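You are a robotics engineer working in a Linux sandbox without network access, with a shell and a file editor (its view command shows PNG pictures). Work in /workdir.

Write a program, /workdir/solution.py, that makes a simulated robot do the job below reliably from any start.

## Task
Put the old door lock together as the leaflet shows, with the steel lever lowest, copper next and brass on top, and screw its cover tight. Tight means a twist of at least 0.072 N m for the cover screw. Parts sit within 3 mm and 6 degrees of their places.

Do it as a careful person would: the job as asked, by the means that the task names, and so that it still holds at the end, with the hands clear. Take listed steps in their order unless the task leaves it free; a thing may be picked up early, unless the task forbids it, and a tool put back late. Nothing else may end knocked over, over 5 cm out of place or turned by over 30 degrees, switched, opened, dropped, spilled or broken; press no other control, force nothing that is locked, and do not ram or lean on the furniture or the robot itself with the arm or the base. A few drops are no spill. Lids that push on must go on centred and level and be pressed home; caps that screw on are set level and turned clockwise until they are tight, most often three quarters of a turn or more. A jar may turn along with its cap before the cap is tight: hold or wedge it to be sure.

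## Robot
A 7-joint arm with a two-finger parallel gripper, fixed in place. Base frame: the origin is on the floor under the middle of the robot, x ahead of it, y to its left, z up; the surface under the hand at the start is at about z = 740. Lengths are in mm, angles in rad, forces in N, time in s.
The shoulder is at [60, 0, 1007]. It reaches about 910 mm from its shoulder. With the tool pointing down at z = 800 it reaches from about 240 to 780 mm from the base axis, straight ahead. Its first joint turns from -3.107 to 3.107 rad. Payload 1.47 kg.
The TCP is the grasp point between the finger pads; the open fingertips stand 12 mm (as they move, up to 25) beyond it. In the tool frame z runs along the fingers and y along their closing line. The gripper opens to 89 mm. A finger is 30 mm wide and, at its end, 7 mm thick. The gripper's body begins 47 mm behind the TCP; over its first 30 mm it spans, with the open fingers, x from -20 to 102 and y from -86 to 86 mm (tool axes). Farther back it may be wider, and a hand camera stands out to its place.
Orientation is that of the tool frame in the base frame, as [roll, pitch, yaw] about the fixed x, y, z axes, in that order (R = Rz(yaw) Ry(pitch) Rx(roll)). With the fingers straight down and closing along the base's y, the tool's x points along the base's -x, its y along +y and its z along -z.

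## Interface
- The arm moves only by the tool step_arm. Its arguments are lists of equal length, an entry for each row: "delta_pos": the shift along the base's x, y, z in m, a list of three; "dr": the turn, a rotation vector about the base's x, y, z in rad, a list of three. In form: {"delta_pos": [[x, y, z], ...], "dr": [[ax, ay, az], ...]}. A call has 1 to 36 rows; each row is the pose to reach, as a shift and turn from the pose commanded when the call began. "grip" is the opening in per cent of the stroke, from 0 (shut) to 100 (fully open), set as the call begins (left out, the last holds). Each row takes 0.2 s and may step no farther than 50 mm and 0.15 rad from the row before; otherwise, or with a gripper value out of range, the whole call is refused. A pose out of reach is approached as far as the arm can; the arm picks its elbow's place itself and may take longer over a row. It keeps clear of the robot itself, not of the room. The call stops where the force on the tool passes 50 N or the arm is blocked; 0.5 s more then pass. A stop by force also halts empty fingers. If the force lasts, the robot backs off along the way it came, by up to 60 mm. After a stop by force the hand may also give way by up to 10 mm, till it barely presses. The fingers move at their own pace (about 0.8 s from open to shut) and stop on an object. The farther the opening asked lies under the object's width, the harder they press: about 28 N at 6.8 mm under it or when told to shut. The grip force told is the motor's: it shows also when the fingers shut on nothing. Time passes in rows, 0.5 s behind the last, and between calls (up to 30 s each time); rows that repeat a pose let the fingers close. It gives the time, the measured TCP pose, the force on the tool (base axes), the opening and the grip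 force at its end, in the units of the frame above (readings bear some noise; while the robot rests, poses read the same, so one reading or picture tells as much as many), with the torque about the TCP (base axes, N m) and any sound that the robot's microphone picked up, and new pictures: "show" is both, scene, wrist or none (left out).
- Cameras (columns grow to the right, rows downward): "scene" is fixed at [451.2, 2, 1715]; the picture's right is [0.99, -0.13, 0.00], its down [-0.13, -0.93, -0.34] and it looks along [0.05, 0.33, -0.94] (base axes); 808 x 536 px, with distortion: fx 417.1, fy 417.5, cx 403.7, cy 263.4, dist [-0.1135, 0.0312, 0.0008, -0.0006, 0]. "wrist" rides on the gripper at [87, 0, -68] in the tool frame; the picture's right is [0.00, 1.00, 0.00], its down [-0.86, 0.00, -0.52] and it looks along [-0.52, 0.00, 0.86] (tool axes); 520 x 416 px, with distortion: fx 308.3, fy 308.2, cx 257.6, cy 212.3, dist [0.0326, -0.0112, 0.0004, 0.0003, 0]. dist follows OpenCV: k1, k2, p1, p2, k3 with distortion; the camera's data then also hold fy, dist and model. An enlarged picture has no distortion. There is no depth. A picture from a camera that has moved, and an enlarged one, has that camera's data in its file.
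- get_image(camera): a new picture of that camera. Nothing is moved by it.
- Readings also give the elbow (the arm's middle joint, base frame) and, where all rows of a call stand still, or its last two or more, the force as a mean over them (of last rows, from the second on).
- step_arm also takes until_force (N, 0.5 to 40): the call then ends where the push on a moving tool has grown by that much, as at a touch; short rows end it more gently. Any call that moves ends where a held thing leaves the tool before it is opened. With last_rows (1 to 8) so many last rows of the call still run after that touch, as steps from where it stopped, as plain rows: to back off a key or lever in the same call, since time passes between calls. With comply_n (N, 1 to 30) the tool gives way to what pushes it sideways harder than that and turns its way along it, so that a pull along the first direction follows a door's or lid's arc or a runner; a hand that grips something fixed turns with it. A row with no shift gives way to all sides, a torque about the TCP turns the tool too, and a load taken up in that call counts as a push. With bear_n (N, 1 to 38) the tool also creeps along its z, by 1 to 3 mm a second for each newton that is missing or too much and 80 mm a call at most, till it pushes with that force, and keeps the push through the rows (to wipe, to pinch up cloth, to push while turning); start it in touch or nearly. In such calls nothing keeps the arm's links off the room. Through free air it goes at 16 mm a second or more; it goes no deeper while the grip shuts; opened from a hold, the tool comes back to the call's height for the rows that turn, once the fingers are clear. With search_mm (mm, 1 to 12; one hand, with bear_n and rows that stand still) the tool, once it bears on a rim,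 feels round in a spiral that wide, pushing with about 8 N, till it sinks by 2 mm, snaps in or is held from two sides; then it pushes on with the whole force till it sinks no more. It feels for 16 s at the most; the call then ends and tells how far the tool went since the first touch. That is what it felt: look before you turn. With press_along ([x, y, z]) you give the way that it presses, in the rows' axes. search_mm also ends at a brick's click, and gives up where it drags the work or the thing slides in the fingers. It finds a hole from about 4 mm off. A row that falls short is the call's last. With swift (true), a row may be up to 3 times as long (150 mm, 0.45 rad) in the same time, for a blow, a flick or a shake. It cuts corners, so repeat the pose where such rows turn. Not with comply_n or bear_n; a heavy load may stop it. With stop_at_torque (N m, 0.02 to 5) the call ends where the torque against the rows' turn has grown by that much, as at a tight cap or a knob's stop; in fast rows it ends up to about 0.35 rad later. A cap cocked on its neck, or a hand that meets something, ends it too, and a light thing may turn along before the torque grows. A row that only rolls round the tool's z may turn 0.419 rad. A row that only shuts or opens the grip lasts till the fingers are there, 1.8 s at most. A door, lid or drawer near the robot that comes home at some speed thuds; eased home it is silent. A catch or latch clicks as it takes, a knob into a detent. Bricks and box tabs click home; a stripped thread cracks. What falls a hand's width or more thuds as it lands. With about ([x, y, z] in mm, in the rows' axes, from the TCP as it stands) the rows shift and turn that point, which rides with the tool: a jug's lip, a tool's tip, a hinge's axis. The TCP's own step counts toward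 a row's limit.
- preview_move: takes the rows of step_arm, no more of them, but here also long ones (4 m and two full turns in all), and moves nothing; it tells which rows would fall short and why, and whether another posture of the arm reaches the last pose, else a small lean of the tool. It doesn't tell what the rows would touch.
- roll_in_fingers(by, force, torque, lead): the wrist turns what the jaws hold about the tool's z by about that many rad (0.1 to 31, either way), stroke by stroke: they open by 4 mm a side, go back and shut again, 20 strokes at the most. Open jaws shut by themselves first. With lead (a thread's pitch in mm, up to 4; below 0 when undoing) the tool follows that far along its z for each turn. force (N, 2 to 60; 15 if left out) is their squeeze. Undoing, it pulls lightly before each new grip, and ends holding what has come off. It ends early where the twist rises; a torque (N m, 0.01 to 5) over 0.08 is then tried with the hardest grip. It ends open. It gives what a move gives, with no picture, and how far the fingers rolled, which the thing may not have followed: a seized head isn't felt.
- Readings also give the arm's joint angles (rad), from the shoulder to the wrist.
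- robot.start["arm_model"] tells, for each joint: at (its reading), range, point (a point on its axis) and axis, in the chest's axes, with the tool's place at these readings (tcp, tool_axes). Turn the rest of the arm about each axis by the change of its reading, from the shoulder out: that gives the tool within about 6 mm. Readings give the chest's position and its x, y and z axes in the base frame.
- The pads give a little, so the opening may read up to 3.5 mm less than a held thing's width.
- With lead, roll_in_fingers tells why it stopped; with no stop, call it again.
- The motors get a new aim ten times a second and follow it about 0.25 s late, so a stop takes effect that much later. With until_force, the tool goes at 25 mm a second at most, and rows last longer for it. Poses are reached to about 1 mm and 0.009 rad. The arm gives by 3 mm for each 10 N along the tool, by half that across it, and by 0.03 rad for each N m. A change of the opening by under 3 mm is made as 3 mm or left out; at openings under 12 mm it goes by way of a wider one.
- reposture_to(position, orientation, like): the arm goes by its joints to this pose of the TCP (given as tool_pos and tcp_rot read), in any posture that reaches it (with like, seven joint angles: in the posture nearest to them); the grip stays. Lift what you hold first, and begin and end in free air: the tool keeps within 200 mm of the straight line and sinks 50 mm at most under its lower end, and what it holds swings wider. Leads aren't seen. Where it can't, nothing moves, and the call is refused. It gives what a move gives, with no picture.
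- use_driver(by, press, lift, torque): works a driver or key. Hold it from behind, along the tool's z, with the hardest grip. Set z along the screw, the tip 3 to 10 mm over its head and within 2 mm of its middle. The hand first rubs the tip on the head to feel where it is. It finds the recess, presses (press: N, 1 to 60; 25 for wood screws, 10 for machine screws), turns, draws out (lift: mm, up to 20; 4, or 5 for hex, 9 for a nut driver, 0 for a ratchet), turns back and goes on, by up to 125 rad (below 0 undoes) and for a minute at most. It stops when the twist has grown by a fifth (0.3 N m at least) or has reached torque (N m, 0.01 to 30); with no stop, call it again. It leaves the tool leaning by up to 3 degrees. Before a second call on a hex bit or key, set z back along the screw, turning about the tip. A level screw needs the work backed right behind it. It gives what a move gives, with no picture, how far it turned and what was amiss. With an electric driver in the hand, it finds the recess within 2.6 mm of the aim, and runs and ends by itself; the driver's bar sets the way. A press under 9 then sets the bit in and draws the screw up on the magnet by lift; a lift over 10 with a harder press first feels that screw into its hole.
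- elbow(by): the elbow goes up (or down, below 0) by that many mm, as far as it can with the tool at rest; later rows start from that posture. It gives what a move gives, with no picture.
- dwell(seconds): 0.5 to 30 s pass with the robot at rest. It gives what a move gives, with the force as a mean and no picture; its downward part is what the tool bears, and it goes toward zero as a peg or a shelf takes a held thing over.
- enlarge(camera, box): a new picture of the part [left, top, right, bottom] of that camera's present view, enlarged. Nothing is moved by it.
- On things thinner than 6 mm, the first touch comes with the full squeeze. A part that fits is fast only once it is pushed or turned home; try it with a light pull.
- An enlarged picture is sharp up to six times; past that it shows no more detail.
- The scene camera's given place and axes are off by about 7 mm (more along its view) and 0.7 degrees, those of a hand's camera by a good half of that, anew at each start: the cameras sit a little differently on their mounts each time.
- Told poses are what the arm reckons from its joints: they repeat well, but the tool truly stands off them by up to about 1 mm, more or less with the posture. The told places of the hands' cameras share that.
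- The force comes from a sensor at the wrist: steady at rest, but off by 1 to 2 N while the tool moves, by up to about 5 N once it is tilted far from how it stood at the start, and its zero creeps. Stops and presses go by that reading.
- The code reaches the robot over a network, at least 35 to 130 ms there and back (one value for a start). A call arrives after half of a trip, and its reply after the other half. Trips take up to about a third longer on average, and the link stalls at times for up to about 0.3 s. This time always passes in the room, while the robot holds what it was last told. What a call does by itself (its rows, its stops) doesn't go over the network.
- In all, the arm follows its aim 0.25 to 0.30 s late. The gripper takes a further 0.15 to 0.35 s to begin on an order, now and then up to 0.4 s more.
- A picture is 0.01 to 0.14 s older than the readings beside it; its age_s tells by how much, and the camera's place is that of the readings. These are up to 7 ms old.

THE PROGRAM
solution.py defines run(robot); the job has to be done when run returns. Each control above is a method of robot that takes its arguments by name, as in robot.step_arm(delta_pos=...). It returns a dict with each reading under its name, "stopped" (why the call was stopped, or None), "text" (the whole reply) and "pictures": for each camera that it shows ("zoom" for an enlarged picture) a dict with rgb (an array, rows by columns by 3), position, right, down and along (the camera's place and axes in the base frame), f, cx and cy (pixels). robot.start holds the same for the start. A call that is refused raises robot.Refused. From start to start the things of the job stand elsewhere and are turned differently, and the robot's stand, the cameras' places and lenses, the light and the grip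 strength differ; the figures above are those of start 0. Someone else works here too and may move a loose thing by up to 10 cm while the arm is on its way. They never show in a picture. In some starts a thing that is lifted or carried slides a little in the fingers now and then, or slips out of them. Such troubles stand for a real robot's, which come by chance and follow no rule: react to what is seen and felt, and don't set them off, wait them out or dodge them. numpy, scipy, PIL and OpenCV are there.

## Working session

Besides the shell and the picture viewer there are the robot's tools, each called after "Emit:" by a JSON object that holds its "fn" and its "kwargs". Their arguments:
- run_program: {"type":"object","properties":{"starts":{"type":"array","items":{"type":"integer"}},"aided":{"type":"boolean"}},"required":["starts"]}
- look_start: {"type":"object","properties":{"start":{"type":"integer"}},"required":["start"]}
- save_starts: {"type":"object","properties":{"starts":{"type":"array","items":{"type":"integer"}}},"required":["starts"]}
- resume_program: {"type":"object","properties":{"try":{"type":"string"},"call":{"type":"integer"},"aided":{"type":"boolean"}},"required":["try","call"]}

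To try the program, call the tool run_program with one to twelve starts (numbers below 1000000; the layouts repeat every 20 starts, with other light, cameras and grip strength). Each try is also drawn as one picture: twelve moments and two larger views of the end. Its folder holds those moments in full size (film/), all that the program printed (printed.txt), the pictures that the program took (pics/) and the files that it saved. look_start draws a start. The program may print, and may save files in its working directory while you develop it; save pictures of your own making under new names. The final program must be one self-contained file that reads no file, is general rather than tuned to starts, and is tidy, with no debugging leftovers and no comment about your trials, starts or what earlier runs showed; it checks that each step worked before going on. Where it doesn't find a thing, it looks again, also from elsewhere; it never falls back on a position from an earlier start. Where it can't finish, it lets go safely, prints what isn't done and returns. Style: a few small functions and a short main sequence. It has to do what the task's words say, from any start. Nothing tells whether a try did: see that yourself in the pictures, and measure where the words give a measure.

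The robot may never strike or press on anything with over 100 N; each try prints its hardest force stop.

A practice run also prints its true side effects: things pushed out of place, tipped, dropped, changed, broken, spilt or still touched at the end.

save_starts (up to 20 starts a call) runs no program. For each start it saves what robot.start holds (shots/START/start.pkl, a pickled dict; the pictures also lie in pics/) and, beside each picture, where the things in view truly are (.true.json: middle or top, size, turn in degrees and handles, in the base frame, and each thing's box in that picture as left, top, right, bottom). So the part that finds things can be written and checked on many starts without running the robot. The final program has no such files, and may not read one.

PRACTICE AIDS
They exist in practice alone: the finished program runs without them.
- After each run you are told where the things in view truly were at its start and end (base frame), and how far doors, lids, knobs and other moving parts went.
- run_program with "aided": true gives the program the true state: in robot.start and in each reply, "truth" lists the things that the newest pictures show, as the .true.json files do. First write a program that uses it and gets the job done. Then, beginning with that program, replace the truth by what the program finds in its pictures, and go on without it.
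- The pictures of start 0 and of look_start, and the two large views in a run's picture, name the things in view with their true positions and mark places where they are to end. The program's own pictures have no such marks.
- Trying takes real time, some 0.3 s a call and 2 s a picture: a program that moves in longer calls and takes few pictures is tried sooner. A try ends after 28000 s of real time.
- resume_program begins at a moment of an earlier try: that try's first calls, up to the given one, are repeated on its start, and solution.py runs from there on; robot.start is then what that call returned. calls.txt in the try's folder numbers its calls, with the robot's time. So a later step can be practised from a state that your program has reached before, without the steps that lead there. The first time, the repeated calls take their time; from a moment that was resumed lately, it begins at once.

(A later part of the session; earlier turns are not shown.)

```bash
cd /workdir; cat src/a_shapes.py src/c_arm.py
```

```text
"""Puts the old door lock together as its leaflet shows.

Every part is found by fitting a model of its edges to pictures of the wrist camera, measured again
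in the fingers just over its place, let down until it touches, and checked by depth and by sight.
Lengths are in mm, angles in degrees, poses are 4 x 4 matrices in the base frame.
"""
from dataclasses import dataclass, field
from itertools import product

import cv2
import numpy as np
from numpy.linalg import inv, norm
from scipy.optimize import least_squares
from scipy.spatial.transform import Rotation


# ---------------------------------------------------------------- poses and solids

def pose(x=0, y=0, z=0, *turn):
    """A shift, and a turn given as a rotation vector."""
    T = np.eye(4)
    T[:3, 3] = x, y, z
    if turn:
        T[:3, :3] = Rotation.from_rotvec(turn, degrees=True).as_matrix()
    return T


def spin(angle):
    return pose(0, 0, 0, 0, 0, angle)


def raised(T, height):
    return pose(0, 0, height) @ T


def turn_of(T):
    return Rotation.from_matrix(T[:3, :3]).as_rotvec(degrees=True)


def apply(T, points):
    return np.asarray(points, float) @ T[:3, :3].T + T[:3, 3]


def unit(v):
    return v / np.maximum(norm(v, axis=-1, keepdims=True), 1e-9)


def bearing(v):
    return np.degrees(np.arctan2(v[1], v[0]))


def wrap(angle, period=360):
    return (angle + period / 2) % period - period / 2


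def rect(x0, x1, y0, y1):
    return np.array([(x0, y0), (x1, y0), (x1, y1), (x0, y1)], float)


def oval(x, y, width, height=None):
    a = np.linspace(0, 2 * np.pi, 32, endpoint=False)
    return np.c_[x + np.cos(a) * width / 2, y + np.sin(a) * (height or width) / 2]


def loft(*levels):
    """A body through (outline, z) levels; outlines run anticlockwise."""
    return np.array([np.c_[outline, np.full(len(outline), z)] for outline, z in levels], float)


def prism(outline, z0, z1):
    return loft((outline, z0), (outline, z1))


def box(x0, x1, y0, y1, z0, z1):
    return prism(rect(x0, x1, y0, y1), z0, z1)


def lathe(x, y, *profile):
    """A round body through (diameter, z) levels."""
    return loft(*[(oval(x, y, diameter), z) for diameter, z in profile])


def rod(x, y, diameter, z0, z1):
    return lathe(x, y, (diameter, z0), (diameter, z1))


def upright(body):
    return body[..., [0, 2, 1]] * [1, -1, 1]


def edges(body, sign):
    """Each edge of a body as its two ends and the normals of its two faces."""
    after = np.roll(body, -1, 1)
    sides = sign * unit(np.cross(after[:-1] - body[1:], after[1:] - body[:-1]))
    cap = np.broadcast_to(unit(np.cross(body[0], after[0]).sum(0)), body[:1].shape)
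    faces = np.concatenate([-cap, sides, cap])
    rings = np.stack([body, after, faces[:-1], faces[1:]], 2)
    ribs = np.stack([body[:-1], body[1:], np.roll(sides, 1, 1), sides], 2)
    return np.concatenate([rings.reshape(-1, 4, 3), ribs.reshape(-1, 4, 3)])


class Shape:
    """Points along the edges of some bodies, and a grid of cells that tells what they hide."""

    def __init__(self, solids, holes=(), cell=0.5):
        self.cell, bodies = cell, [(body, 1) for body in solids] + [(body, -1) for body in holes]
        found = np.concatenate([edges(*body) for body in bodies])
        counts = np.ceil(norm(found[:, 1] - found[:, 0], axis=1) / (3 * cell) + 1e-6).astype(int)
        shares = np.concatenate([(np.arange(n) + 0.5) / n for n in counts])[:, None]
        found = np.repeat(found, counts, 0)
        self.points = found[:, 0] + shares * (found[:, 1] - found[:, 0])
        self.steps = (found[:, 1] - found[:, 0]) / np.repeat(counts, counts)[:, None]
        self.normals = found[:, 2:]
        self.low, self.high = self.points.min(0) - 2 * cell, self.points.max(0) + 2 * cell
        self.middle, self.radius = (self.low + self.high) / 2, norm(self.high - self.low) / 2
        self.cells = np.zeros(np.ceil((self.high - self.low) / cell).astype(int) + 1, np.uint8)
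        for body, sign in bodies:
            self.fill((body - self.low) / cell, int(sign > 0))

    def fill(self, body, value):
        axis = np.ptp(body[0], axis=0).argmin()
        body = body[np.argsort(body[:, 0, axis])]
        levels, layers = body[:, 0, axis], np.moveaxis(self.cells, axis, 0)
        for k in range(int(levels[0] + 0.99), int(levels[-1] + 1.01)):
            place = np.interp(k, levels, np.arange(len(levels)))
            i = min(int(place), len(levels) - 2)
            outline = np.delete(body[i] + (place - i) * (body[i + 1] - body[i]), axis, 1)
            corners = np.rint(outline[:, ::-1] * 16).astype(np.int32)
            layers[k] = cv2.fillPoly(layers[k].copy(), [corners], value, shift=4)

    def at(self, T):
        return apply(T, self.points[::2])

    def holds(self, points):
        i = np.clip(np.rint((points - self.low) / self.cell).astype(int), 0, np.array(self.cells.shape) - 1)
        return self.cells[i[..., 0], i[..., 1], i[..., 2]] > 0

    def hides(self, points, eye):
        rays = eye - points + 1e-6
        a, b = (self.low - points) / rays, (self.high - points) / rays
        first = np.maximum(np.minimum(a, b).max(1), 2 * self.cell / norm(rays, axis=1))
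        last = np.minimum(np.maximum(a, b).min(1), 1)
        hit = last > first
        shares = np.linspace(first[hit], last[hit], 30)[..., None]
        hit[hit] = self.holds(points[hit] + shares * rays[hit]).any(0)
        return hit

    def outline(self, T, eye, others=()):
        """The edge points that show from the eye, past the (shape, pose) pairs in others."""
        own_eye = apply(inv(T), eye)
        front = np.einsum('nkc,nc->nk', self.normals, own_eye - self.points) > 0
        sharp = (self.normals[:, 0] * self.normals[:, 1]).sum(1) < 0.8
        i = np.flatnonzero((front[:, 0] != front[:, 1]) | (sharp & front[:, 0]))
        points = self.points[i] + 1.4 * self.cell * unit((self.normals[i] * front[i, :, None]).sum(1))
        hidden = self.hides(points, own_eye)
        for shape, place in others:
            hidden |= shape.hides(apply(inv(place) @ T, points), apply(inv(place), eye))
        return i[~hidden]


# ---------------------------------------------------------------- the lock

FLOOR = 21  # the case's frame has its origin on its floor, this far over the bench
DOWELS = (-60, 49), (64, -47)
SCREW_AT, PIVOT_AT, HUB_AT, KEY_AT = (-36, 9), (30, -16), (32, 30), (4, -42)


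def case_shape():
    wall = [(-75, -58), (75, -58), (75, 58), (-75, 58), (-75, 39.8), (-71, 39.8), (-71, 54), (71, 54),
            (71, -54), (-71, -54), (-71, -29.9), (-75, -29.9)]
    jig = [box(-95, 95, -78, 78, -FLOOR, -4), box(-30, 30, 58, 72, -4, 6.5), box(-30, 30, -72, -58, -4, 6.5)]
    shell = [box(-75, 75, -58, 58, -4, 0), prism(wall, 0, 16), box(-75, -71, -2.1, 20.1, 0, 16)]
    face = [box(-78, -75, a, b, -4, 16) for a, b in ((-70, -29.9), (-2.1, 20.1), (39.8, 70))]
    fittings = [rod(*SCREW_AT, 11, 0, 16), lathe(*PIVOT_AT, (6, 0), (6, 13), (3.6, 16)),
                rod(*HUB_AT, 27.2, 0, 3.2), rod(*KEY_AT, 12, 0, 2.6), box(0, 3, 22, 38, 0, 6.7),
                rod(23.5, 13.5, 4, 0, 11), rod(40.5, 13.5, 4, 0, 11),
                box(-18, -14, 21.3, 26.3, 0, 10), box(-18, -14, 33.7, 38.7, 0, 10)]
    for dowel in DOWELS:
        fittings += [rod(*dowel, 9, 0, 16), lathe(*dowel, (4.4, 16), (4.4, 20), (2.2, 22.2))]
    holes = [rod(*SCREW_AT, 5, 4, 16), rod(*HUB_AT, 22.8, 0, 3.2), rod(*KEY_AT, 7.2, 0, 2.6)]
    return Shape(jig + shell + face + fittings, holes)


def lever_shape(belly, gate):
    outline = [(-70, -12), (-42, -12), (-32, -belly), (-18, -belly), (-8, -12), (5, -10), (10, -4), (10, 4),
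               (5, 10), (-8, 12), (-70, 12)]
    window = [(-61.8, -4.35), (-40.1, -4.35), (-40.1, 4.35), (-48, 4.35), (-48, gate), (-53.7, gate),
              (-53.7, 4.35), (-61.8, 4.35)]
    return Shape([prism(outline, 0, 3)], [prism(window, 0, 3), rod(0, 0, 6.8, 0, 3)])


def cover_shape():
    a = np.linspace(-2.5, 2.5, 15)
    keyhole = np.r_[np.c_[np.cos(a), np.sin(a)] * 3.4 + KEY_AT, [(-9.3, -40.05), (-9.3, -43.95)]]
    solids = [box(-75, 75, -58, 58, 0, 3.2), box(-18, 17.3, -8, -1, 3.2, 15),
              lathe(*HUB_AT, (22, 3.2), (22, 13), (20, 15))]
    holes = [rod(*HUB_AT, 12, 0, 15), rod(*SCREW_AT, 5.6, 0, 3.2), prism(keyhole, 0, 3.5)]
    return Shape(solids, holes + [rod(*dowel, 5.2, 0, 3.2) for dowel in DOWELS])


CASE, COVER = case_shape(), cover_shape()
HUB = Shape([rod(0, 0, 22, 0, 15.3), rod(0, 0, 15.6, 15.3, 18.8), box(-3, 3, -19.5, 19.5, 5.8, 13.8)],
            [box(-4.2, 4.2, -4.2, 4.2, 0, 18.8)])
DEAD_BOLT = Shape([box(-65.5, -31.6, -12.8, 12.8, 0, 13.5), box(-31.6, 65.5, -10, 10, 0, 3),
                   lathe(-0.6, 0, (5, 3), (5, 13), (3, 15))], [box(44.5, 56.4, -3.5, 3.5, 0, 3)])
LATCH = Shape([loft((rect(-42, -6.4, -9.05, 9.05), 0), (rect(-31.4, -6.4, -9.05, 9.05), 13.5)),
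               box(-6.4, 36.5, -3, 3, 0, 7), box(36.5, 42, -11, 11, 0, 12)])
SCREW = Shape([rod(0, 0, 5, 0, 15.5), lathe(0, 0, (8.6, 15.5), (8.6, 18.7), (6.6, 20))])
ROSE = Shape([lathe(0, 0, (46, 0), (46, 7.5), (42, 9.3), (30, 11.1))], [rod(0, 0, 23.1, 1.5, 11.1)])
KEY = Shape([rod(0, 0, 6, 0, 45), rod(0, 0, 8, 23, 25.5), upright(prism(oval(0, 55, 28, 22), -2, 2))],
            [upright(prism(oval(0, 55, 17, 11), -2, 2))])
KNOB = Shape([box(-4, 4, -4, 4, 0, 27.5), rod(0, 0, 17.8, 27.5, 44),
              lathe(0, 0, (20, 44), (33, 46), (45, 52), (50.4, 58), (50.4, 60), (45.5, 66), (38.5, 71), (20, 74))])
DRIVER = Shape([lathe(0, 0, *profile)[..., [2, 0, 1]] for profile in (
    [(1.8, 0), (5.2, 2), (6, 3.8), (6, 15.7)], [(6, 15.7), (6, 100)],
    [(12, 100), (20, 101.7), (24.3, 104.5), (26.3, 109.5), (24.4, 119), (25, 126)],
    [(25, 126), (30.3, 141), (32.2, 153), (33, 195), (27, 200), (14, 203.5)])])
RACK = Shape([box(-100, 100, -25, 25, 0, 24)])
LEAFLET = Shape([loft(*[(rect(-210, 210, 0.52 * z, 193 - z / 5), z) for z in np.linspace(0, 266, 25)])], cell=1.5)
FINGER = Shape([box(-15.5, 15.5, -0.3, 7.5, 0, 41), loft((rect(-7, 7, 0, 14), 7), (rect(-8, 8, 0, 15), 35)),
                loft((rect(-16, 16, -1, 14), 41), (rect(-18, 18, -1, 45), 75))])


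# ---------------------------------------------------------------- the hand

DOWN = pose(0, 0, 0, 180, 0, 0)
UP = np.array([0.0, 0.0, 1.0])
STROKE = 89.0


class Trouble(Exception):
    """A step did not work."""


def hand_pose(point, heading, lean=(0, 0, 0)):
    """The tool pointing down with its camera toward heading, then leant by a level rotation vector."""
    return pose(*point, *lean) @ spin(heading) @ DOWN


def lean_of(T):
    axis = np.cross(-UP, T[:3, 2])
    return unit(axis) * np.degrees(np.arctan2(norm(axis), -T[2, 2]))


def heading_of(T):
    return bearing((pose(0, 0, 0, *-lean_of(T)) @ T)[:3, 0])


def wrist_roll(T):
    """The camera's side, counted from the side away from the robot; the wrist cannot pass 180."""
    return wrap(heading_of(T) - bearing(T[:3, 3]))


def path(start, goal, pace):
    """Poses pace mm apart on a straight line, with the wrist turning the way that its joint allows."""
    shift, lean = (goal - start)[:3, 3], lean_of(goal) - lean_of(start)
    roll = wrist_roll(goal) - wrist_roll(start) + wrap(bearing(goal[:3, 3]) - bearing(start[:3, 3]))
    count = int(max(norm(shift) / pace, (abs(roll) + norm(lean)) / 7)) + 1
    return [hand_pose(start[:3, 3] + share * shift, heading_of(start) + share * roll, lean_of(start) + share * lean)
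            for share in np.linspace(0, 1, count + 1)[1:]]


def fingertips(width):
    """How far the fingertips stand beyond the TCP; they swing on 60 mm links."""
    return np.sqrt(60 ** 2 - (width / 2 - 7) ** 2) - 35.1


def hand_boxes(width):
    """The room that fingers, links, body and camera take, as pairs of corners in the tool's frame."""
    gap, tip = width / 2, fingertips(width)
    right = np.array([[(-15, gap, tip - 41), (15, gap + 7, tip)], [(-6, gap, tip - 41), (6, gap + 13, tip - 7)],
                      [(-20, 0, -77), (20, max(65, gap + 42), tip - 45)], [(-20, 0, -77), (102, 25, -47)],
                      [(-45, 0, -200), (102, 50, -77)]])
    return np.sort(np.concatenate([right, right * [1, -1, 1]]), axis=1)


def clash(T, boxes, points, margin):
    """How many of the points lie in or near boxes carried at T."""
    points = apply(inv(T), points)
    return sum(((points > low - margin) & (points < high + margin)).all(1).sum() for low, high in boxes)


def bottom(T, boxes):
    """The height of the lowest corner of boxes carried at T."""
    return T[2, 3] + (np.array(boxes) * T[2, :3]).min(1).sum(1).min()


class Hand:
    def __init__(self, robot):
        self.robot, self.mount = robot, np.eye(4)
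        self.read(robot.start)
        start = Picture(robot.start['pictures']['wrist'], self.mount)
        self.told_camera, self.lens = inv(self.pose) @ start.camera, start.lens
        self.size = np.array(start.rgb.shape[1::-1])
        self.shoulder = np.add(robot.start['chest position'], robot.start['arm_model']['point'][1])

    def read(self, reply):
        """Takes in a reply; tells whether its call ran to the end."""
        self.reply, self.width = reply, reply['width']
        self.pose = pose(*reply['tool_pos'], *Rotation.from_euler('xyz', reply['tcp_rot']).as_rotvec(degrees=True))
        return not reply['stopped']

    def reaches(self, T):
        wrist = apply(inv(T), self.shoulder) + [0, 0, 247]
        return np.hypot(norm(wrist[:2]) - 76, wrist[2]) < 638 and abs(wrist_roll(T)) < 160

    def follow(self, poses, **options):
        """Runs through poses as seen from the measured one; tells whether nothing stopped the hand."""
        origin = self.pose
        for k in range(0, len(poses), 30):
            rows = poses[k:k + 30]
            shifts = [((T - origin)[:3, 3] / 1000).tolist() for T in rows]
            turns = [np.radians(turn_of(T @ inv(origin))).tolist() for T in rows]
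            if not self.read(self.robot.step_arm(delta_pos=shifts, dr=turns, **options)):
                return False
            origin = rows[-1]
        return True

    def run_along(self, poses):
        if not self.follow(poses + poses[-1:] * 2):
            raise Trouble(self.reply['stopped'])
        if norm((self.pose - poses[-1])[:3, 3]) + norm(turn_of(inv(self.pose) @ poses[-1])) > 10:
            raise Trouble('the arm fell short')

    def go(self, goal, pace=30):
        self.run_along(path(self.pose, goal, pace))

    def rise(self, height):
        goal = raised(self.pose, height)
        self.follow(path(self.pose, goal, 8) + [goal] * 2)

    def settle(self, goal):
        """Goes to a pose and corrects what the readings show to be left over."""
        for _ in range(5):
            self.go(goal, pace=10)
            left = inv(goal) @ self.pose
            if norm(left[:2, 3]) < 0.2 and abs(left[2, 3]) < 0.4 and norm(turn_of(left)) < 0.2:
                break

    def lower(self, goal, beyond=0, up=UP):
        """Comes down the line through goal till it touches, at most so far beyond; returns the way left to goal."""
        start = (self.pose - goal)[:3, 3] @ up
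        for height in np.linspace(start, -beyond, int(abs(start + beyond) / 9) + 2)[1:]:
            if not self.follow(path(self.pose, pose(*height * up) @ goal, 2), until_force=4):
                break
        return (self.pose - goal)[:3, 3] @ up

    def turn(self, angle, **options):
        """Turns clockwise, as seen from above."""
        shares = np.r_[np.linspace(0, 1, int(abs(angle) / 8.55) + 2)[1:], 1]
        turns = np.outer(shares, -UP * np.radians(angle))
        if not self.read(self.robot.step_arm(delta_pos=(0 * turns).tolist(), dr=turns.tolist(), **options)):
            raise Trouble(self.reply['stopped'])

    def grip(self, width):
        if abs(min(width, STROKE) - self.width) > 3:
            self.follow([self.pose] * 3, grip=float(min(width / STROKE * 100, 100)))

    def fingers(self):
        return [(FINGER, self.pose @ spin(side) @ pose(0, self.width / 2, fingertips(self.width), 0, 180, 0))
                for side in (0, 180)]

    def look(self, points=None, margin=0.0):
        """A picture that frames the points with margin mm about them, or the camera's whole view."""
        low, high = np.zeros(2), self.size
        if points is not None:
            seen = apply(inv(self.pose @ self.told_camera @ self.mount), points)
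            depth = np.maximum(seen[:, 2:], 20)
            pixels = np.clip((seen / depth @ self.lens.T)[:, :2], 0, self.size)
            span = np.ptp(pixels, axis=0) + 2 * margin * self.lens[0, 0] / depth.mean()
            half = self.size * np.clip((span / self.size).max(), 1 / 6, 1) / 2
            middle = np.clip((pixels.min(0) + pixels.max(0)) / 2, half, self.size - half)
            low, high = middle - half, middle + half
        reply = self.robot.enlarge(camera='wrist', box=[int(v) for v in (*low, *high)])
        return Picture(reply['pictures']['zoom'], self.mount)

    def viewpoint(self, target, distance):
        """The pose that has the camera straight over the target, with the fingers out of the way."""
        T = hand_pose((0, 0, 0), bearing(target)) @ pose(0, 0, 0, 0, 24, 0)
        T[:3, 3] = target + distance * UP - T[:3, :3] @ self.told_camera[:3, 3]
        return T
```

```bash
cd /workdir; cat src/b_vision.py src/debug.py
```

```text
# ---------------------------------------------------------------- seeing

class Picture:
    def __init__(self, data, mount):
        self.rgb, self.f = data['rgb'], data['f']
        self.lens = np.array([[self.f, 0, data['cx']], [0, data.get('fy', self.f), data['cy']], [0, 0, 1]])
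        if 'dist' in data:
            self.rgb = cv2.undistort(self.rgb, self.lens, np.array(data['dist']))
        axes = Rotation.from_matrix(np.c_[data['right'], data['down'], data['along']])
        self.camera = pose(*data['position'], *axes.as_rotvec(degrees=True)) @ mount
        soft = cv2.GaussianBlur(self.rgb.astype(np.float32), (0, 0), 1.0)
        self.slopes = [cv2.Sobel(soft, -1, 1, 0) / 8, cv2.Sobel(soft, -1, 0, 1) / 8]
        self.grain = 4 * np.median(norm(self.slopes[0], axis=2)) + 0.3

    def project(self, points):
        """Pixels of points given in the camera's frame."""
        return (points / np.maximum(points[..., 2:], 1) @ self.lens.T)[..., :2]

    def outline(self, shape, T, others):
        i = shape.outline(T, self.camera[:3, 3], others)
        pixels = self.project(apply(inv(self.camera) @ T, shape.points[i]))
        return i[((pixels > 3) & (pixels < np.array(self.rgb.shape[1::-1]) - 4)).all(1)]

    def directions(self, blur):
        """How clearly an edge runs through each pixel, for each of twelve directions."""
        gx, gy = self.slopes
        strength = (gx * gx + gy * gy).sum(2) + self.grain ** 2
        cos, sin = (cv2.GaussianBlur(c.sum(2) / strength, (0, 0), blur) for c in (gy * gy - gx * gx, -2 * gx * gy))
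        return [np.float32(cos * np.cos(a) + sin * np.sin(a)) for a in np.arange(12) * np.pi / 6]


def nearest_edges(picture, shape, i, C, reach):
    """For points i of a shape at C in the camera's frame: the nearest edge's pixel, normal, clearness and length."""
    points = apply(C, shape.points[i])
    pixels, scale = picture.project(points), picture.f / points[:, 2]
    steps = picture.project(apply(C, shape.points[i] + shape.steps[i])) - pixels
    along = unit(steps)
    across = along[:, ::-1] * [1, -1]
    spread = np.maximum(reach * scale, 1.0)
    half = int(2.5 * np.median(spread)) + 2
    offsets = np.arange(-half, half + 1)
    lines = np.float32(pixels[:, None] + offsets[:, None] * across[:, None])
    gx, gy = (cv2.remap(slope, lines, None, cv2.INTER_LINEAR) for slope in picture.slopes)
    steep, skew = (norm(gx * d[:, None, :1] + gy * d[:, None, 1:], axis=2) for d in (across, along))
    a, b, c = steep[:, :-2], steep[:, 1:-1], steep[:, 2:]
    offsets = offsets[1:-1] + np.clip((c - a) / np.maximum(2 * (2 * b - a - c), 1e-6), -0.5, 0.5)
    clear = np.maximum(b - 1.5 * skew[:, 1:-1], 0) ** 2
    clear = (b >= a) * (b > c) * clear / (clear + picture.grain ** 2) * np.exp(-0.5 * (offsets / spread[:, None]) ** 2)
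    best = np.arange(len(i)), clear.argmax(1)
    return pixels + offsets[best][:, None] * across, across / scale[:, None], clear[best], norm(steps, axis=1) / scale


def adjust(shape, views, place, x, sigma, reach):
    """Refines x, expected within sigma of zero, till the shape at place(x, picture) lies on the views' edges.

    Views are (picture, edge points) pairs. Returns x and the share of the outline that the pictures bear out.
    """
    for reach in np.geomspace(reach, 0.25, 8):
        normal, pull = np.diag(sigma ** -2.0), -x / sigma ** 2
        borne = whole = 1e-6
        for picture, i in views:
            edge, across, clear, length = nearest_edges(picture, shape, i, place(x, picture), reach)
            misses = np.array([((picture.project(apply(place(x + d, picture), shape.points[i])) - edge) * across).sum(1)
                               for d in np.eye(len(x) + 1, len(x), -1) * 0.01])
            slopes = (misses[1:] - misses[0]) / 0.01
            weighted = slopes * clear * length / (10 * np.maximum(reach, norm(across, axis=1)) ** 2)
            normal, pull = normal + weighted @ slopes.T, pull - weighted @ misses[0]
            borne, whole = borne + clear @ length, whole + length.sum()
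        x = x + np.linalg.solve(normal, pull)
    return x, borne / whole if whole > 15 else 0.0


def guesses(picture, shape, frame, T, sigma, others, count):
    """Tries the two freest shifts and the freest turn of a frame that carries the shape at T.

    Returns the offsets at which the outline meets most edges, with their scores, and the step between tries.
    """
    shifts, turn = np.argsort(sigma[:3])[1:], 3 + np.argmax(sigma[3:])
    to_camera, carried = inv(picture.camera) @ frame, inv(frame) @ T
    scale = picture.f / max(apply(to_camera @ carried, shape.middle)[2], 50)
    step = np.clip(sigma[:3].max() / 12, 0.4, 0.4 * np.sqrt(shape.radius))
    grids = [np.arange(-n, n + 1) * step for n in np.int32(2.5 * sigma[shifts] / step)]
    sweep = min(180, 2.5 * sigma[turn])
    angles = np.linspace(-sweep, sweep, 2 * int(np.radians(sweep) * shape.radius / (2 * step)) + 3)
    directions, axes = picture.directions(0.6 * step * scale), to_camera[:3, shifts]
    unlikely = np.add.outer((grids[1] / sigma[shifts[1]]) ** 2, (grids[0] / sigma[shifts[0]]) ** 2)
    tries = []
    for angle in angles:
        x = np.eye(6)[turn] * angle
        C = to_camera @ pose(*x) @ carried
        i = picture.outline(shape, picture.camera @ C, others)
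        points = apply(C, shape.points[i])
        steps = picture.project(apply(C, shape.points[i] + shape.steps[i])) - picture.project(points)
        lengths = np.cumsum(np.r_[1e-9, norm(steps, axis=1)])
        score = np.zeros(unlikely.shape, np.float32)
        for k in np.searchsorted(lengths, np.linspace(0, lengths[-1], 92)[1:-1])[:90 * len(i)] - 1:
            H = picture.lens @ np.c_[axes * step, points[k] + axes @ [grids[0][0], grids[1][0]]]
            direction = directions[round(bearing(steps[k]) / 15) % 12]
            score += cv2.warpPerspective(direction, H, score.shape[::-1], flags=cv2.WARP_INVERSE_MAP)
        score = score / 90 - 0.005 * (unlikely + (angle / sigma[turn]) ** 2)
        peaks = np.argwhere(score == cv2.dilate(score, np.ones((7, 7))))
        for row, column in peaks[np.argsort(-score[tuple(peaks.T)])[:count]]:
            x[shifts] = grids[0][column], grids[1][row]
            tries.append((score[row, column], x.copy()))
    best, ends = [], np.array([shape.low, shape.high])
    for score, x in sorted(tries, key=lambda t: -t[0]):
        if len(best) < count and all(norm(apply(pose(*x) @ carried, ends) - apply(pose(*y) @ carried, ends)) > 4 * step
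                                     for _, y in best):
            best.append((score, x))
    return best, step


def locate(pictures, shape, T, sigma, others=(), frame=None):
    """Where a shape expected at T is, and how well it fits; sigma is the doubt along and about a frame's axes."""
    frame = T @ pose(*shape.middle) if frame is None else frame
    sigma, carried = np.maximum(sigma, 1e-3), inv(frame) @ T
    starts, step = guesses(pictures[0], shape, frame, T, sigma, others, 3)
    fits = [(T, 0.0)]
    for _, x in starts:
        views = [(p, p.outline(shape, frame @ pose(*x) @ carried, others)) for p in pictures]
        x, fit = adjust(shape, [view for view in views if len(view[1])],
                        lambda x, picture: inv(picture.camera) @ frame @ pose(*x) @ carried, x, sigma, 1.2 * step)
        fits.append((frame @ pose(*x) @ carried, fit - 0.003 * ((x / sigma) ** 2).sum()))
    return max(fits, key=lambda found: found[1])


# ================================================================ development only
import pickle, time, traceback
np.set_printoptions(precision=2, suppress=True, linewidth=200)
_locate, _run, LOG, _B = locate, run, [], []
SHAPES = {'CASE': CASE, 'COVER': COVER, 'HUB': HUB, 'DEAD_BOLT': DEAD_BOLT, 'LATCH': LATCH, 'SCREW': SCREW, 'ROSE': ROSE, 'KEY': KEY, 'KNOB': KNOB, 'RACK': RACK, 'DRIVER': DRIVER, 'FINGER': FINGER, 'LEAFLET': LEAFLET}
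def _name(shape):
    for k, v in SHAPES.items():
        if v is shape: return k
    return 'LEVER%d' % round(-shape.low[1] - 1) if abs(shape.high[2] - 4) < .1 else 'X'
def _cf(T):
    c = _B[0].case.pose
    return T if c is None else inv(c) @ T
def locate(pictures, shape, T, sigma, others=(), frame=None):
    t = time.process_time()
    R, fit = _locate(pictures, shape, T, sigma, others, frame)
    n = len(LOG)
    LOG.append(dict(pictures=[(p.data, p.mount) for p in pictures], shape=_name(shape), T=T, sigma=sigma, others=[(_name(s), P) for s, P in others], frame=frame, R=R, fit=fit))
    print(f'      [{n}] {_name(shape)} fit {fit:.2f} at {apply(_cf(R), shape.middle).round()} moved {apply(_cf(R), shape.middle) - apply(_cf(T), shape.middle)} {turn_of(inv(T) @ R)} {time.process_time() - t:.1f}s')
    return R, fit
_init = Picture.__init__
def _picture(self, data, mount):
    _init(self, data, mount)
    self.data, self.mount = dict(data, rgb=cv2.imencode('.jpg', data['rgb'], [cv2.IMWRITE_JPEG_QUALITY, 97, cv2.IMWRITE_JPEG_SAMPLING_FACTOR, cv2.IMWRITE_JPEG_SAMPLING_FACTOR_444])[1]), mount
Picture.__init__ = _picture
def _wrap(owner, name, before=None, after=None):
    f = getattr(owner, name) if owner else globals()[name]
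    def g(*a, **k):
        if before: before(*a, **k)
        r = f(*a, **k)
        if after: after(r, *a, **k)
        return r
    setattr(owner, name, g) if owner else globals().__setitem__(name, g)
_N = [0]
def _st(h): r = h.reply; return f"t {r['time']} F {r['force']} M {r['moment']} w {r['width']}"
_wrap(Bench, '__init__', before=lambda s, r: _B.append(s))
_wrap(Hand, 'read', after=lambda r, h, reply: (not r and 'as much as was asked' not in reply['stopped'] and print('   STOP', reply['stopped'][:150], _st(h)), [print('   SOUND', l) for l in reply.get('text', '').split('\n') if l.startswith(('sound', 'heard'))]))
_wrap(Hand, 'lower', after=lambda r, h, goal, **k: print(f'   lowered {r:.2f}', apply(inv(goal), h.pose[:3, 3])[:2], _st(h)))
_wrap(Hand, 'turn', after=lambda r, h, a, **k: k and print(f'   turn {a} tip', apply(inv(_B[0].parts[7].pose) @ h.pose, _B[0].held[:3, 3]), _st(h), h.reply['joint angles']))
_wrap(Bench, 'calibrate', after=lambda r, b, rough: print('calibrated', b.case.pose[:3, 3], round(bearing(b.case.pose[:3, 0]), 2), b.hand.mount[:3, 3], turn_of(b.hand.mount)))
_wrap(Bench, 'look_over', before=lambda b, p, d: print('  over', np.round(p), d))
_wrap(Bench, 'survey', after=lambda r, b, w, *a: [print('  found', t.name, None if t.pose is None else (apply(t.pose, t.shape.middle).round(), round(bearing(t.pose[:3, 0])))) for t in w])
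_wrap(Bench, 'plan', after=lambda r, b, t: print('   plan', r[0].tips, 'lean', lean_of(r[1]), 'roll', round(wrist_roll(t.pose @ r[1])), 'clash', [int(clash(t.pose @ r[1], hand_boxes(r[0].opening), b.obstacles(t), m)) for m in (1, 6)]))
_wrap(Bench, 'pick', before=lambda b, t: print('== pick', t.name, b.hand.reply['time']))
_wrap(Bench, 'put', before=lambda b, base, seat: print('== put', b.load.name, b.hand.reply['time']))
_wrap(Bench, 'check', before=lambda b, t, *a, **k: print('   check'))
_wrap(Bench, 'measure', before=lambda b, *a: _N.__setitem__(0, b.held), after=lambda r, b, *a: print('   held', apply(b.held, b.load.shape.middle) - apply(_N[0], b.load.shape.middle), turn_of(b.held @ inv(_N[0])), _st(b.hand)))
_wrap(None, 'run_down', before=lambda b, s: print('== run down', b.hand.reply['time']))
_wrap(None, 'sweep', before=lambda b, s: print('== sweep', b.hand.reply['time']))
_wrap(None, 'guesses', after=lambda r, p, shape, frame, T, sigma, o, c: sigma[5] > 500 and print('    guess', _name(shape), [(round(float(s), 2), *map(int, x[:2])) for s, x in r[0]]))
def _colour(r, picture, T):
    face = np.mgrid[-36:-8:2, -8:9:2, 3:4].reshape(3, -1).T
    c = np.median(cv2.remap(picture.rgb, np.float32(picture.project(apply(inv(picture.camera) @ T, face)))[None], None, cv2.INTER_LINEAR)[0], axis=0) + 1
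    print('    colour', r, c, c[1:] / c[0])
_wrap(None, 'metal', after=_colour)
def run(robot):
    try:
        _run(robot)
    except Exception:
        print(traceback.format_exc())
    finally:
        pickle.dump(LOG, open('log.pkl', 'wb'))
```

Emit:
{"fn": "run_program", "kwargs": {"starts": [1,2,3,5,6,7,8,9,10,11,12,13]}}

```text
start 1: the program ran to its end; ended at 1109 s after 650 calls; force stops 0; side effects: none; picture: runs/015_start1/film.png
truly, at the start (base frame, mm): latch bolt middle [347.0, 672.0, 747.0], turned -23.0 degrees; dead bolt middle [318.0, 572.0, 748.0], turned -33.0 degrees; spindle hub middle [612.0, 363.0, 750.0], turned -59.0 degrees; steel lever middle [219.0, 481.0, 755.0], turned -45.0 degrees; copper lever middle [258.0, 520.0, 755.0], turned -45.0 degrees; brass lever middle [179.0, 441.0, 755.0], turned -45.0 degrees; lock cover middle [541.0, 119.0, 748.0], turned -25.0 degrees; knob rose middle [732.0, 298.0, 744.0], turned -35.0 degrees; door knob middle [668.0, 194.0, 781.0], turned -45.0 degrees; door key middle [612.0, 251.0, 777.0], turned -45.0 degrees; cover screw middle [566.0, 297.0, 766.0], turned -45.0 degrees; cross screwdriver middle [310.0, 267.0, 755.0], turned 134.0 degrees; end post middle [113.0, 714.0, 820.0], turned -45.0 degrees; acorn finial middle [64.0, 665.0, 778.0], turned -45.0 degrees; end post middle [159.0, 760.0, 820.0], turned -45.0 degrees; acorn finial middle [21.0, 622.0, 778.0], turned -45.0 degrees
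truly, at the end (base frame, mm): latch bolt middle [417.0, 432.0, 768.0], turned -45.0 degrees; dead bolt middle [402.0, 382.0, 769.0], turned -45.0 degrees; lock cover middle [428.0, 378.0, 785.0], turned -45.0 degrees; knob rose middle [472.0, 377.0, 785.0], turned -13.0 degrees; door knob middle [473.0, 377.0, 801.0], turned -46.0 degrees; door key middle [400.0, 346.0, 794.0], turned -46.0 degrees; cover screw middle [409.0, 410.0, 774.0], turned -98.0 degrees; cross screwdriver middle [312.0, 267.0, 755.0], turned 135.0 degrees; leaflet middle [682.0, 599.0, 873.0], turned -55.0 degrees
.39] [ 0.03 -0.04 -0.16] 0.4s
      [216] KNOB fit 0.51 at [300.  41.  60.] moved [-0.   -0.01  0.  ] [-0.04 -0.02 -0.01] 0.1s
      [217] KNOB fit 0.50 at [300.  41.  60.] moved [-0.35 -0.11 -0.23] [ 0.1  -0.02  0.  ] 0.2s
   held [-0.11 -0.35  0.23] [-0.02  0.1  -0.  ] t 1045.3 F [0.5, -0.4, -1.4] M [0.03, 0.06, -0.02] w 49.9
== put knob 1045.3
      [218] KNOB fit 0.45 at [32. 30. 75.] moved [-0.07  0.24 -0.28] [ 0.22  0.04 -0.16] 0.8s
      [219] KNOB fit 0.45 at [32. 30. 75.] moved [-0.02 -0.04 -0.04] [-0.04  0.   -0.12] 0.3s
      [220] KNOB fit 0.46 at [32. 30. 75.] moved [-0.06  0.25 -0.23] [ 0.12  0.04 -0.01] 0.2s
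   held [ 0.25 -0.07  0.23] [0.04 0.12 0.01] t 1050.3 F [0.7, -0.2, -1.2] M [0.02, 0.09, -0.01] w 49.9
      [221] COVER fit 0.49 at [-0.  1. 24.] moved [-0.08  0.31 -0.12] [-0.01  0.01 -0.05] 0.2s
   lowered 0.06 [0.59 0.3 ] t 1061.2 F [0.2, -0.6, 0.1] M [0.03, 0.07, -0.01] w 49.9
   check
      [222] KNOB fit 0.58 at [32. 31. 41.] moved [0.2  0.27 0.56] [ 0.16 -0.02 -0.21] 0.3s
== pick key 1064.8
   plan (0, 0, 48) lean [ 0. -0.  0.] roll 113 clash [0, 0]
      [223] KEY fit 0.85 at [220.  41.  16.] moved [-2.36 -0.38  0.04] [-0.    0.01 -0.09] 0.2s
      [224] KEY fit 0.83 at [221.  41.  16.] moved [0.17 0.21 0.14] [-0.    0.01  0.09] 0.2s
   lowered -0.11 [0.14 0.36] t 1079.8 F [0.8, -0.2, 0.2] M [0.02, 0.1, -0.01] w 12.8
      [225] KEY fit 0.66 at [221.  41.  56.] moved [ 0.16 -0.44 -0.3 ] [-0.26  2.69 -0.01] 0.4s
      [226] KEY fit 0.66 at [221.  41.  56.] moved [ 0.01 -0.   -0.01] [-0.01  0.11 -0.  ] 0.2s
      [227] KEY fit 0.70 at [221.  41.  57.] moved [-0.1  -0.56 -0.  ] [0.1  0.12 0.16] 0.2s
   held [ 0.09 -0.56  0.  ] [-0.1   0.12 -0.16] t 1083.6 F [0.7, -0.2, -0.3] M [0.01, 0.1, -0.01] w 4.0
== put key 1083.6
      [228] KEY fit 0.54 at [  5. -42.  58.] moved [ 0.97  0.22 -0.54] [-0.03  4.06 -0.36] 0.6s
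      [229] KEY fit 0.55 at [  5. -42.  58.] moved [ 0.03  0.04 -0.06] [-0.08  0.03  0.01] 0.3s
      [230] KEY fit 0.53 at [  4. -42.  59.] moved [ 0.15  0.24 -0.04] [-0.06 -0.22  0.  ] 0.3s
   held [-0.15  0.24  0.04] [ 0.06 -0.22 -0.  ] t 1088.0 F [0.8, -0.3, 0.0] M [0.02, 0.11, -0.01] w 4.0
      [231] COVER fit 0.65 at [ 0.  0. 24.] moved [0.1  0.05 0.23] [ 0.03 -0.01  0.16] 0.5s
   lowered -0.37 [-0.6   0.38] t 1100.9 F [0.5, -0.6, 0.7] M [0.05, 0.1, -0.01] w 4.0
   check
      [232] KEY fit 0.74 at [  4. -42.  34.] moved [-0.21 -0.37  0.1 ] [-0.08  0.1  -0.46] 0.3s
The lock is put together; its screw held 0.26 N m.

start 2: the program ran to its end; ended at 1024 s after 570 calls; force stops 0; side effects: none; picture: runs/015_start2/film.png
truly, at the start (base frame, mm): latch bolt middle [368.0, 650.0, 747.0], turned -42.0 degrees; dead bolt middle [325.0, 557.0, 748.0], turned -34.0 degrees; spindle hub middle [560.0, 454.0, 750.0], turned -69.0 degrees; steel lever middle [219.0, 481.0, 755.0], turned -45.0 degrees; copper lever middle [258.0, 520.0, 755.0], turned -45.0 degrees; brass lever middle [179.0, 441.0, 755.0], turned -45.0 degrees; lock cover middle [520.0, 124.0, 748.0], turned -62.0 degrees; knob rose middle [742.0, 280.0, 744.0], turned -59.0 degrees; door knob middle [668.0, 194.0, 781.0], turned -45.0 degrees; door key middle [612.0, 251.0, 777.0], turned -45.0 degrees; cover screw middle [566.0, 297.0, 766.0], turned -45.0 degrees; cross screwdriver middle [308.0, 296.0, 755.0], turned 147.0 degrees; end post middle [113.0, 714.0, 820.0], turned -45.0 degrees; end post middle [159.0, 760.0, 820.0], turned -45.0 degrees
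truly, at the end (base frame, mm): latch bolt middle [417.0, 432.0, 768.0], turned -45.0 degrees; dead bolt middle [402.0, 381.0, 769.0], turned -45.0 degrees; spindle hub middle [471.0, 377.0, 771.0], turned -45.0 degrees; lock cover middle [428.0, 379.0, 785.0], turned -45.0 degrees; knob rose middle [742.0, 280.0, 744.0], turned -59.0 degrees; door knob middle [668.0, 194.0, 781.0], turned -45.0 degrees; door key middle [612.0, 251.0, 777.0], turned -45.0 degrees; cover screw middle [409.0, 410.0, 774.0], turned -64.0 degrees; cross screwdriver middle [308.0, 296.0, 755.0], turned 147.0 degrees; leaflet middle [692.0, 587.0, 873.0], turned -57.0 degrees
TOP stopped in row 5: the held thing left the tool; the commanded pose is now the measured one t 867.4 F [0.3, 0.4, 1.5] M [-0.06, 0.04, -0.02] w 0.0
Mishap with the screw: stopped in row 5: the held thing left the tool; the commanded pose is now the measured one
== run down 871.1
      [180] SCREW fit 0.74 at [-36.   9.  15.] moved [-0.06 -0.05  0.08] [ 0. -0. -0.] 0.3s
   lowered -0.36 [-0.27  0.28] t 885.4 F [0.0, -0.1, 1.6] M [-0.04, 0.02, -0.01] w 18.1
   STOP stopped in row 4: the held thing left the tool; the commanded pose is now the measured one t 895.1 F [0.7, 0.4, 2.0] M [-0.04, 0.03, -0.01] w 0.0
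Mishap with the screw: stopped in row 4: the held thing left the tool; the commanded pose is now the measured one
== run down 898.6
      [181] SCREW fit 0.75 at [-36.   9.  15.] moved [-0.07 -0.04 -0.1 ] [ 0. -0. -0.] 0.1s
   lowered -0.56 [0.37 0.22] t 912.5 F [0.3, 0.1, 1.8] M [-0.09, 0.07, -0.02] w 18.1
   STOP stopped in row 5: the held thing left the tool; the commanded pose is now the measured one t 961.7 F [0.6, 0.5, 1.6] M [-0.09, 0.06, -0.02] w 0.0
Mishap with the screw: stopped in row 5: the held thing left the tool; the commanded pose is now the measured one
== run down 965.0
      [182] SCREW fit 0.75 at [-37.   9.  15.] moved [-0.06  0.01  0.17] [ 0. -0. -0.] 0.2s
   lowered -0.46 [-0.18  0.25] t 978.9 F [-0.4, -0.5, 4.4] M [-0.07, 0.03, -0.01] w 18.1
   STOP stopped in row 6: the held thing left the tool; the commanded pose is now the measured one t 989.1 F [0.4, 0.5, 1.7] M [-0.09, 0.05, -0.03] w 0.0
Mishap with the screw: stopped in row 6: the held thing left the tool; the commanded pose is now the measured one
   STOP stopped in row 3: the held thing left the tool; the commanded pose is now the measured one t 991.4 F [0.6, 0.4, 0.7] M [-0.08, 0.08, -0.02] w 4.0
== run down 991.4
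      [183] SCREW fit 0.74 at [-37.   9.  15.] moved [-0.06  0.03 -0.13] [ 0. -0. -0.] 0.1s
   lowered -0.26 [0.49 0.89] t 1005.7 F [0.2, -0.2, 1.6] M [-0.04, 0.08, -0.02] w 17.7
   STOP stopped in row 2: the held thing left the tool; the commanded pose is now the measured one t 1014.4 F [0.2, 0.1, 3.8] M [-0.06, 0.05, -0.01] w 0.0
Mishap with the screw: stopped in row 2: the held thing left the tool; the commanded pose is now the measured one
   STOP stopped in row 3: the held thing left the tool; the commanded pose is now the measured one t 1016.6 F [0.5, 0.4, 0.8] M [-0.07, 0.05, -0.03] w 4.0
Not done: screw, rose, knob, key; the screw could not be handled

start 3: the program ran to its end; ended at 1204 s after 638 calls; force stops 0; side effects: none; picture: runs/015_start3/film.png
truly, at the start (base frame, mm): latch bolt middle [444.0, 657.0, 747.0], turned -38.0 degrees; dead bolt middle [282.0, 625.0, 748.0], turned -41.0 degrees; spindle hub middle [578.0, 401.0, 750.0], turned -62.0 degrees; steel lever middle [219.0, 481.0, 755.0], turned -45.0 degrees; copper lever middle [263.0, 509.0, 755.0], turned -50.0 degrees; brass lever middle [179.0, 441.0, 755.0], turned -45.0 degrees; lock cover middle [548.0, 129.0, 748.0], turned -42.0 degrees; knob rose middle [706.0, 269.0, 744.0], turned -42.0 degrees; door knob middle [668.0, 194.0, 781.0], turned -45.0 degrees; door key middle [612.0, 251.0, 777.0], turned -45.0 degrees; cover screw middle [566.0, 297.0, 766.0], turned -45.0 degrees; cross screwdriver middle [335.0, 298.0, 755.0], turned 127.0 degrees; end post middle [113.0, 714.0, 820.0], turned -45.0 degrees; end post middle [159.0, 760.0, 820.0], turned -45.0 degrees
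truly, at the end (base frame, mm): latch bolt middle [417.0, 432.0, 768.0], turned -45.0 degrees; dead bolt middle [402.0, 382.0, 769.0], turned -45.0 degrees; spindle hub middle [472.0, 377.0, 771.0], turned -45.0 degrees; lock cover middle [428.0, 378.0, 785.0], turned -45.0 degrees; knob rose middle [706.0, 269.0, 744.0], turned -42.0 degrees; door knob middle [668.0, 194.0, 781.0], turned -45.0 degrees; door key middle [612.0, 251.0, 777.0], turned -45.0 degrees; cover screw middle [409.0, 410.0, 774.0], turned -68.0 degrees; cross screwdriver middle [335.0, 298.0, 755.0], turned 127.0 degrees; leaflet middle [709.0, 475.0, 873.0], turned -44.0 degrees
screw: stopped in row 6: the held thing left the tool; the commanded pose is now the measured one
== run down 1000.8
      [193] SCREW fit 0.67 at [-36.   9.  15.] moved [-0.4  -0.09 -4.4 ] [ 0. -0.  0.] 0.2s
   lowered 0.02 [0.31 0.58] t 1015.5 F [-0.3, -0.8, 1.4] M [0.06, -0.02, 0.01] w 17.9
   STOP stopped in row 8: the held thing left the tool; the commanded pose is now the measured one t 1026.0 F [-0.3, -0.1, 1.7] M [0.02, -0.04, 0.0] w 0.0
Mishap with the screw: stopped in row 8: the held thing left the tool; the commanded pose is now the measured one
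== run down 1029.7
      [194] SCREW fit 0.73 at [-36.   9.  15.] moved [-0.05  0.04  0.06] [-0. -0.  0.] 0.1s
   lowered -0.28 [-0.64  0.26] t 1044.8 F [-0.3, -0.5, 1.4] M [0.04, -0.01, 0.02] w 17.9
   STOP stopped in row 4: the held thing left the tool; the commanded pose is now the measured one t 1062.8 F [-0.2, -0.5, 1.8] M [0.06, -0.01, 0.0] w 0.0
Mishap with the screw: stopped in row 4: the held thing left the tool; the commanded pose is now the measured one
== run down 1066.7
      [195] SCREW fit 0.71 at [-36.   9.  15.] moved [-0.04  0.07  0.06] [-0. -0.  0.] 0.1s
   lowered -0.38 [0.24 0.32] t 1080.7 F [-0.1, -0.6, 1.4] M [0.07, -0.03, 0.0] w 17.9
   STOP stopped in row 3: the held thing left the tool; the commanded pose is now the measured one t 1138.3 F [0.0, -0.5, 1.8] M [0.04, 0.01, 0.01] w 0.0
Mishap with the screw: stopped in row 3: the held thing left the tool; the commanded pose is now the measured one
== run down 1142.0
      [196] SCREW fit 0.71 at [-36.   9.  15.] moved [-0.04 -0.08 -0.12] [ 0. -0. -0.] 0.2s
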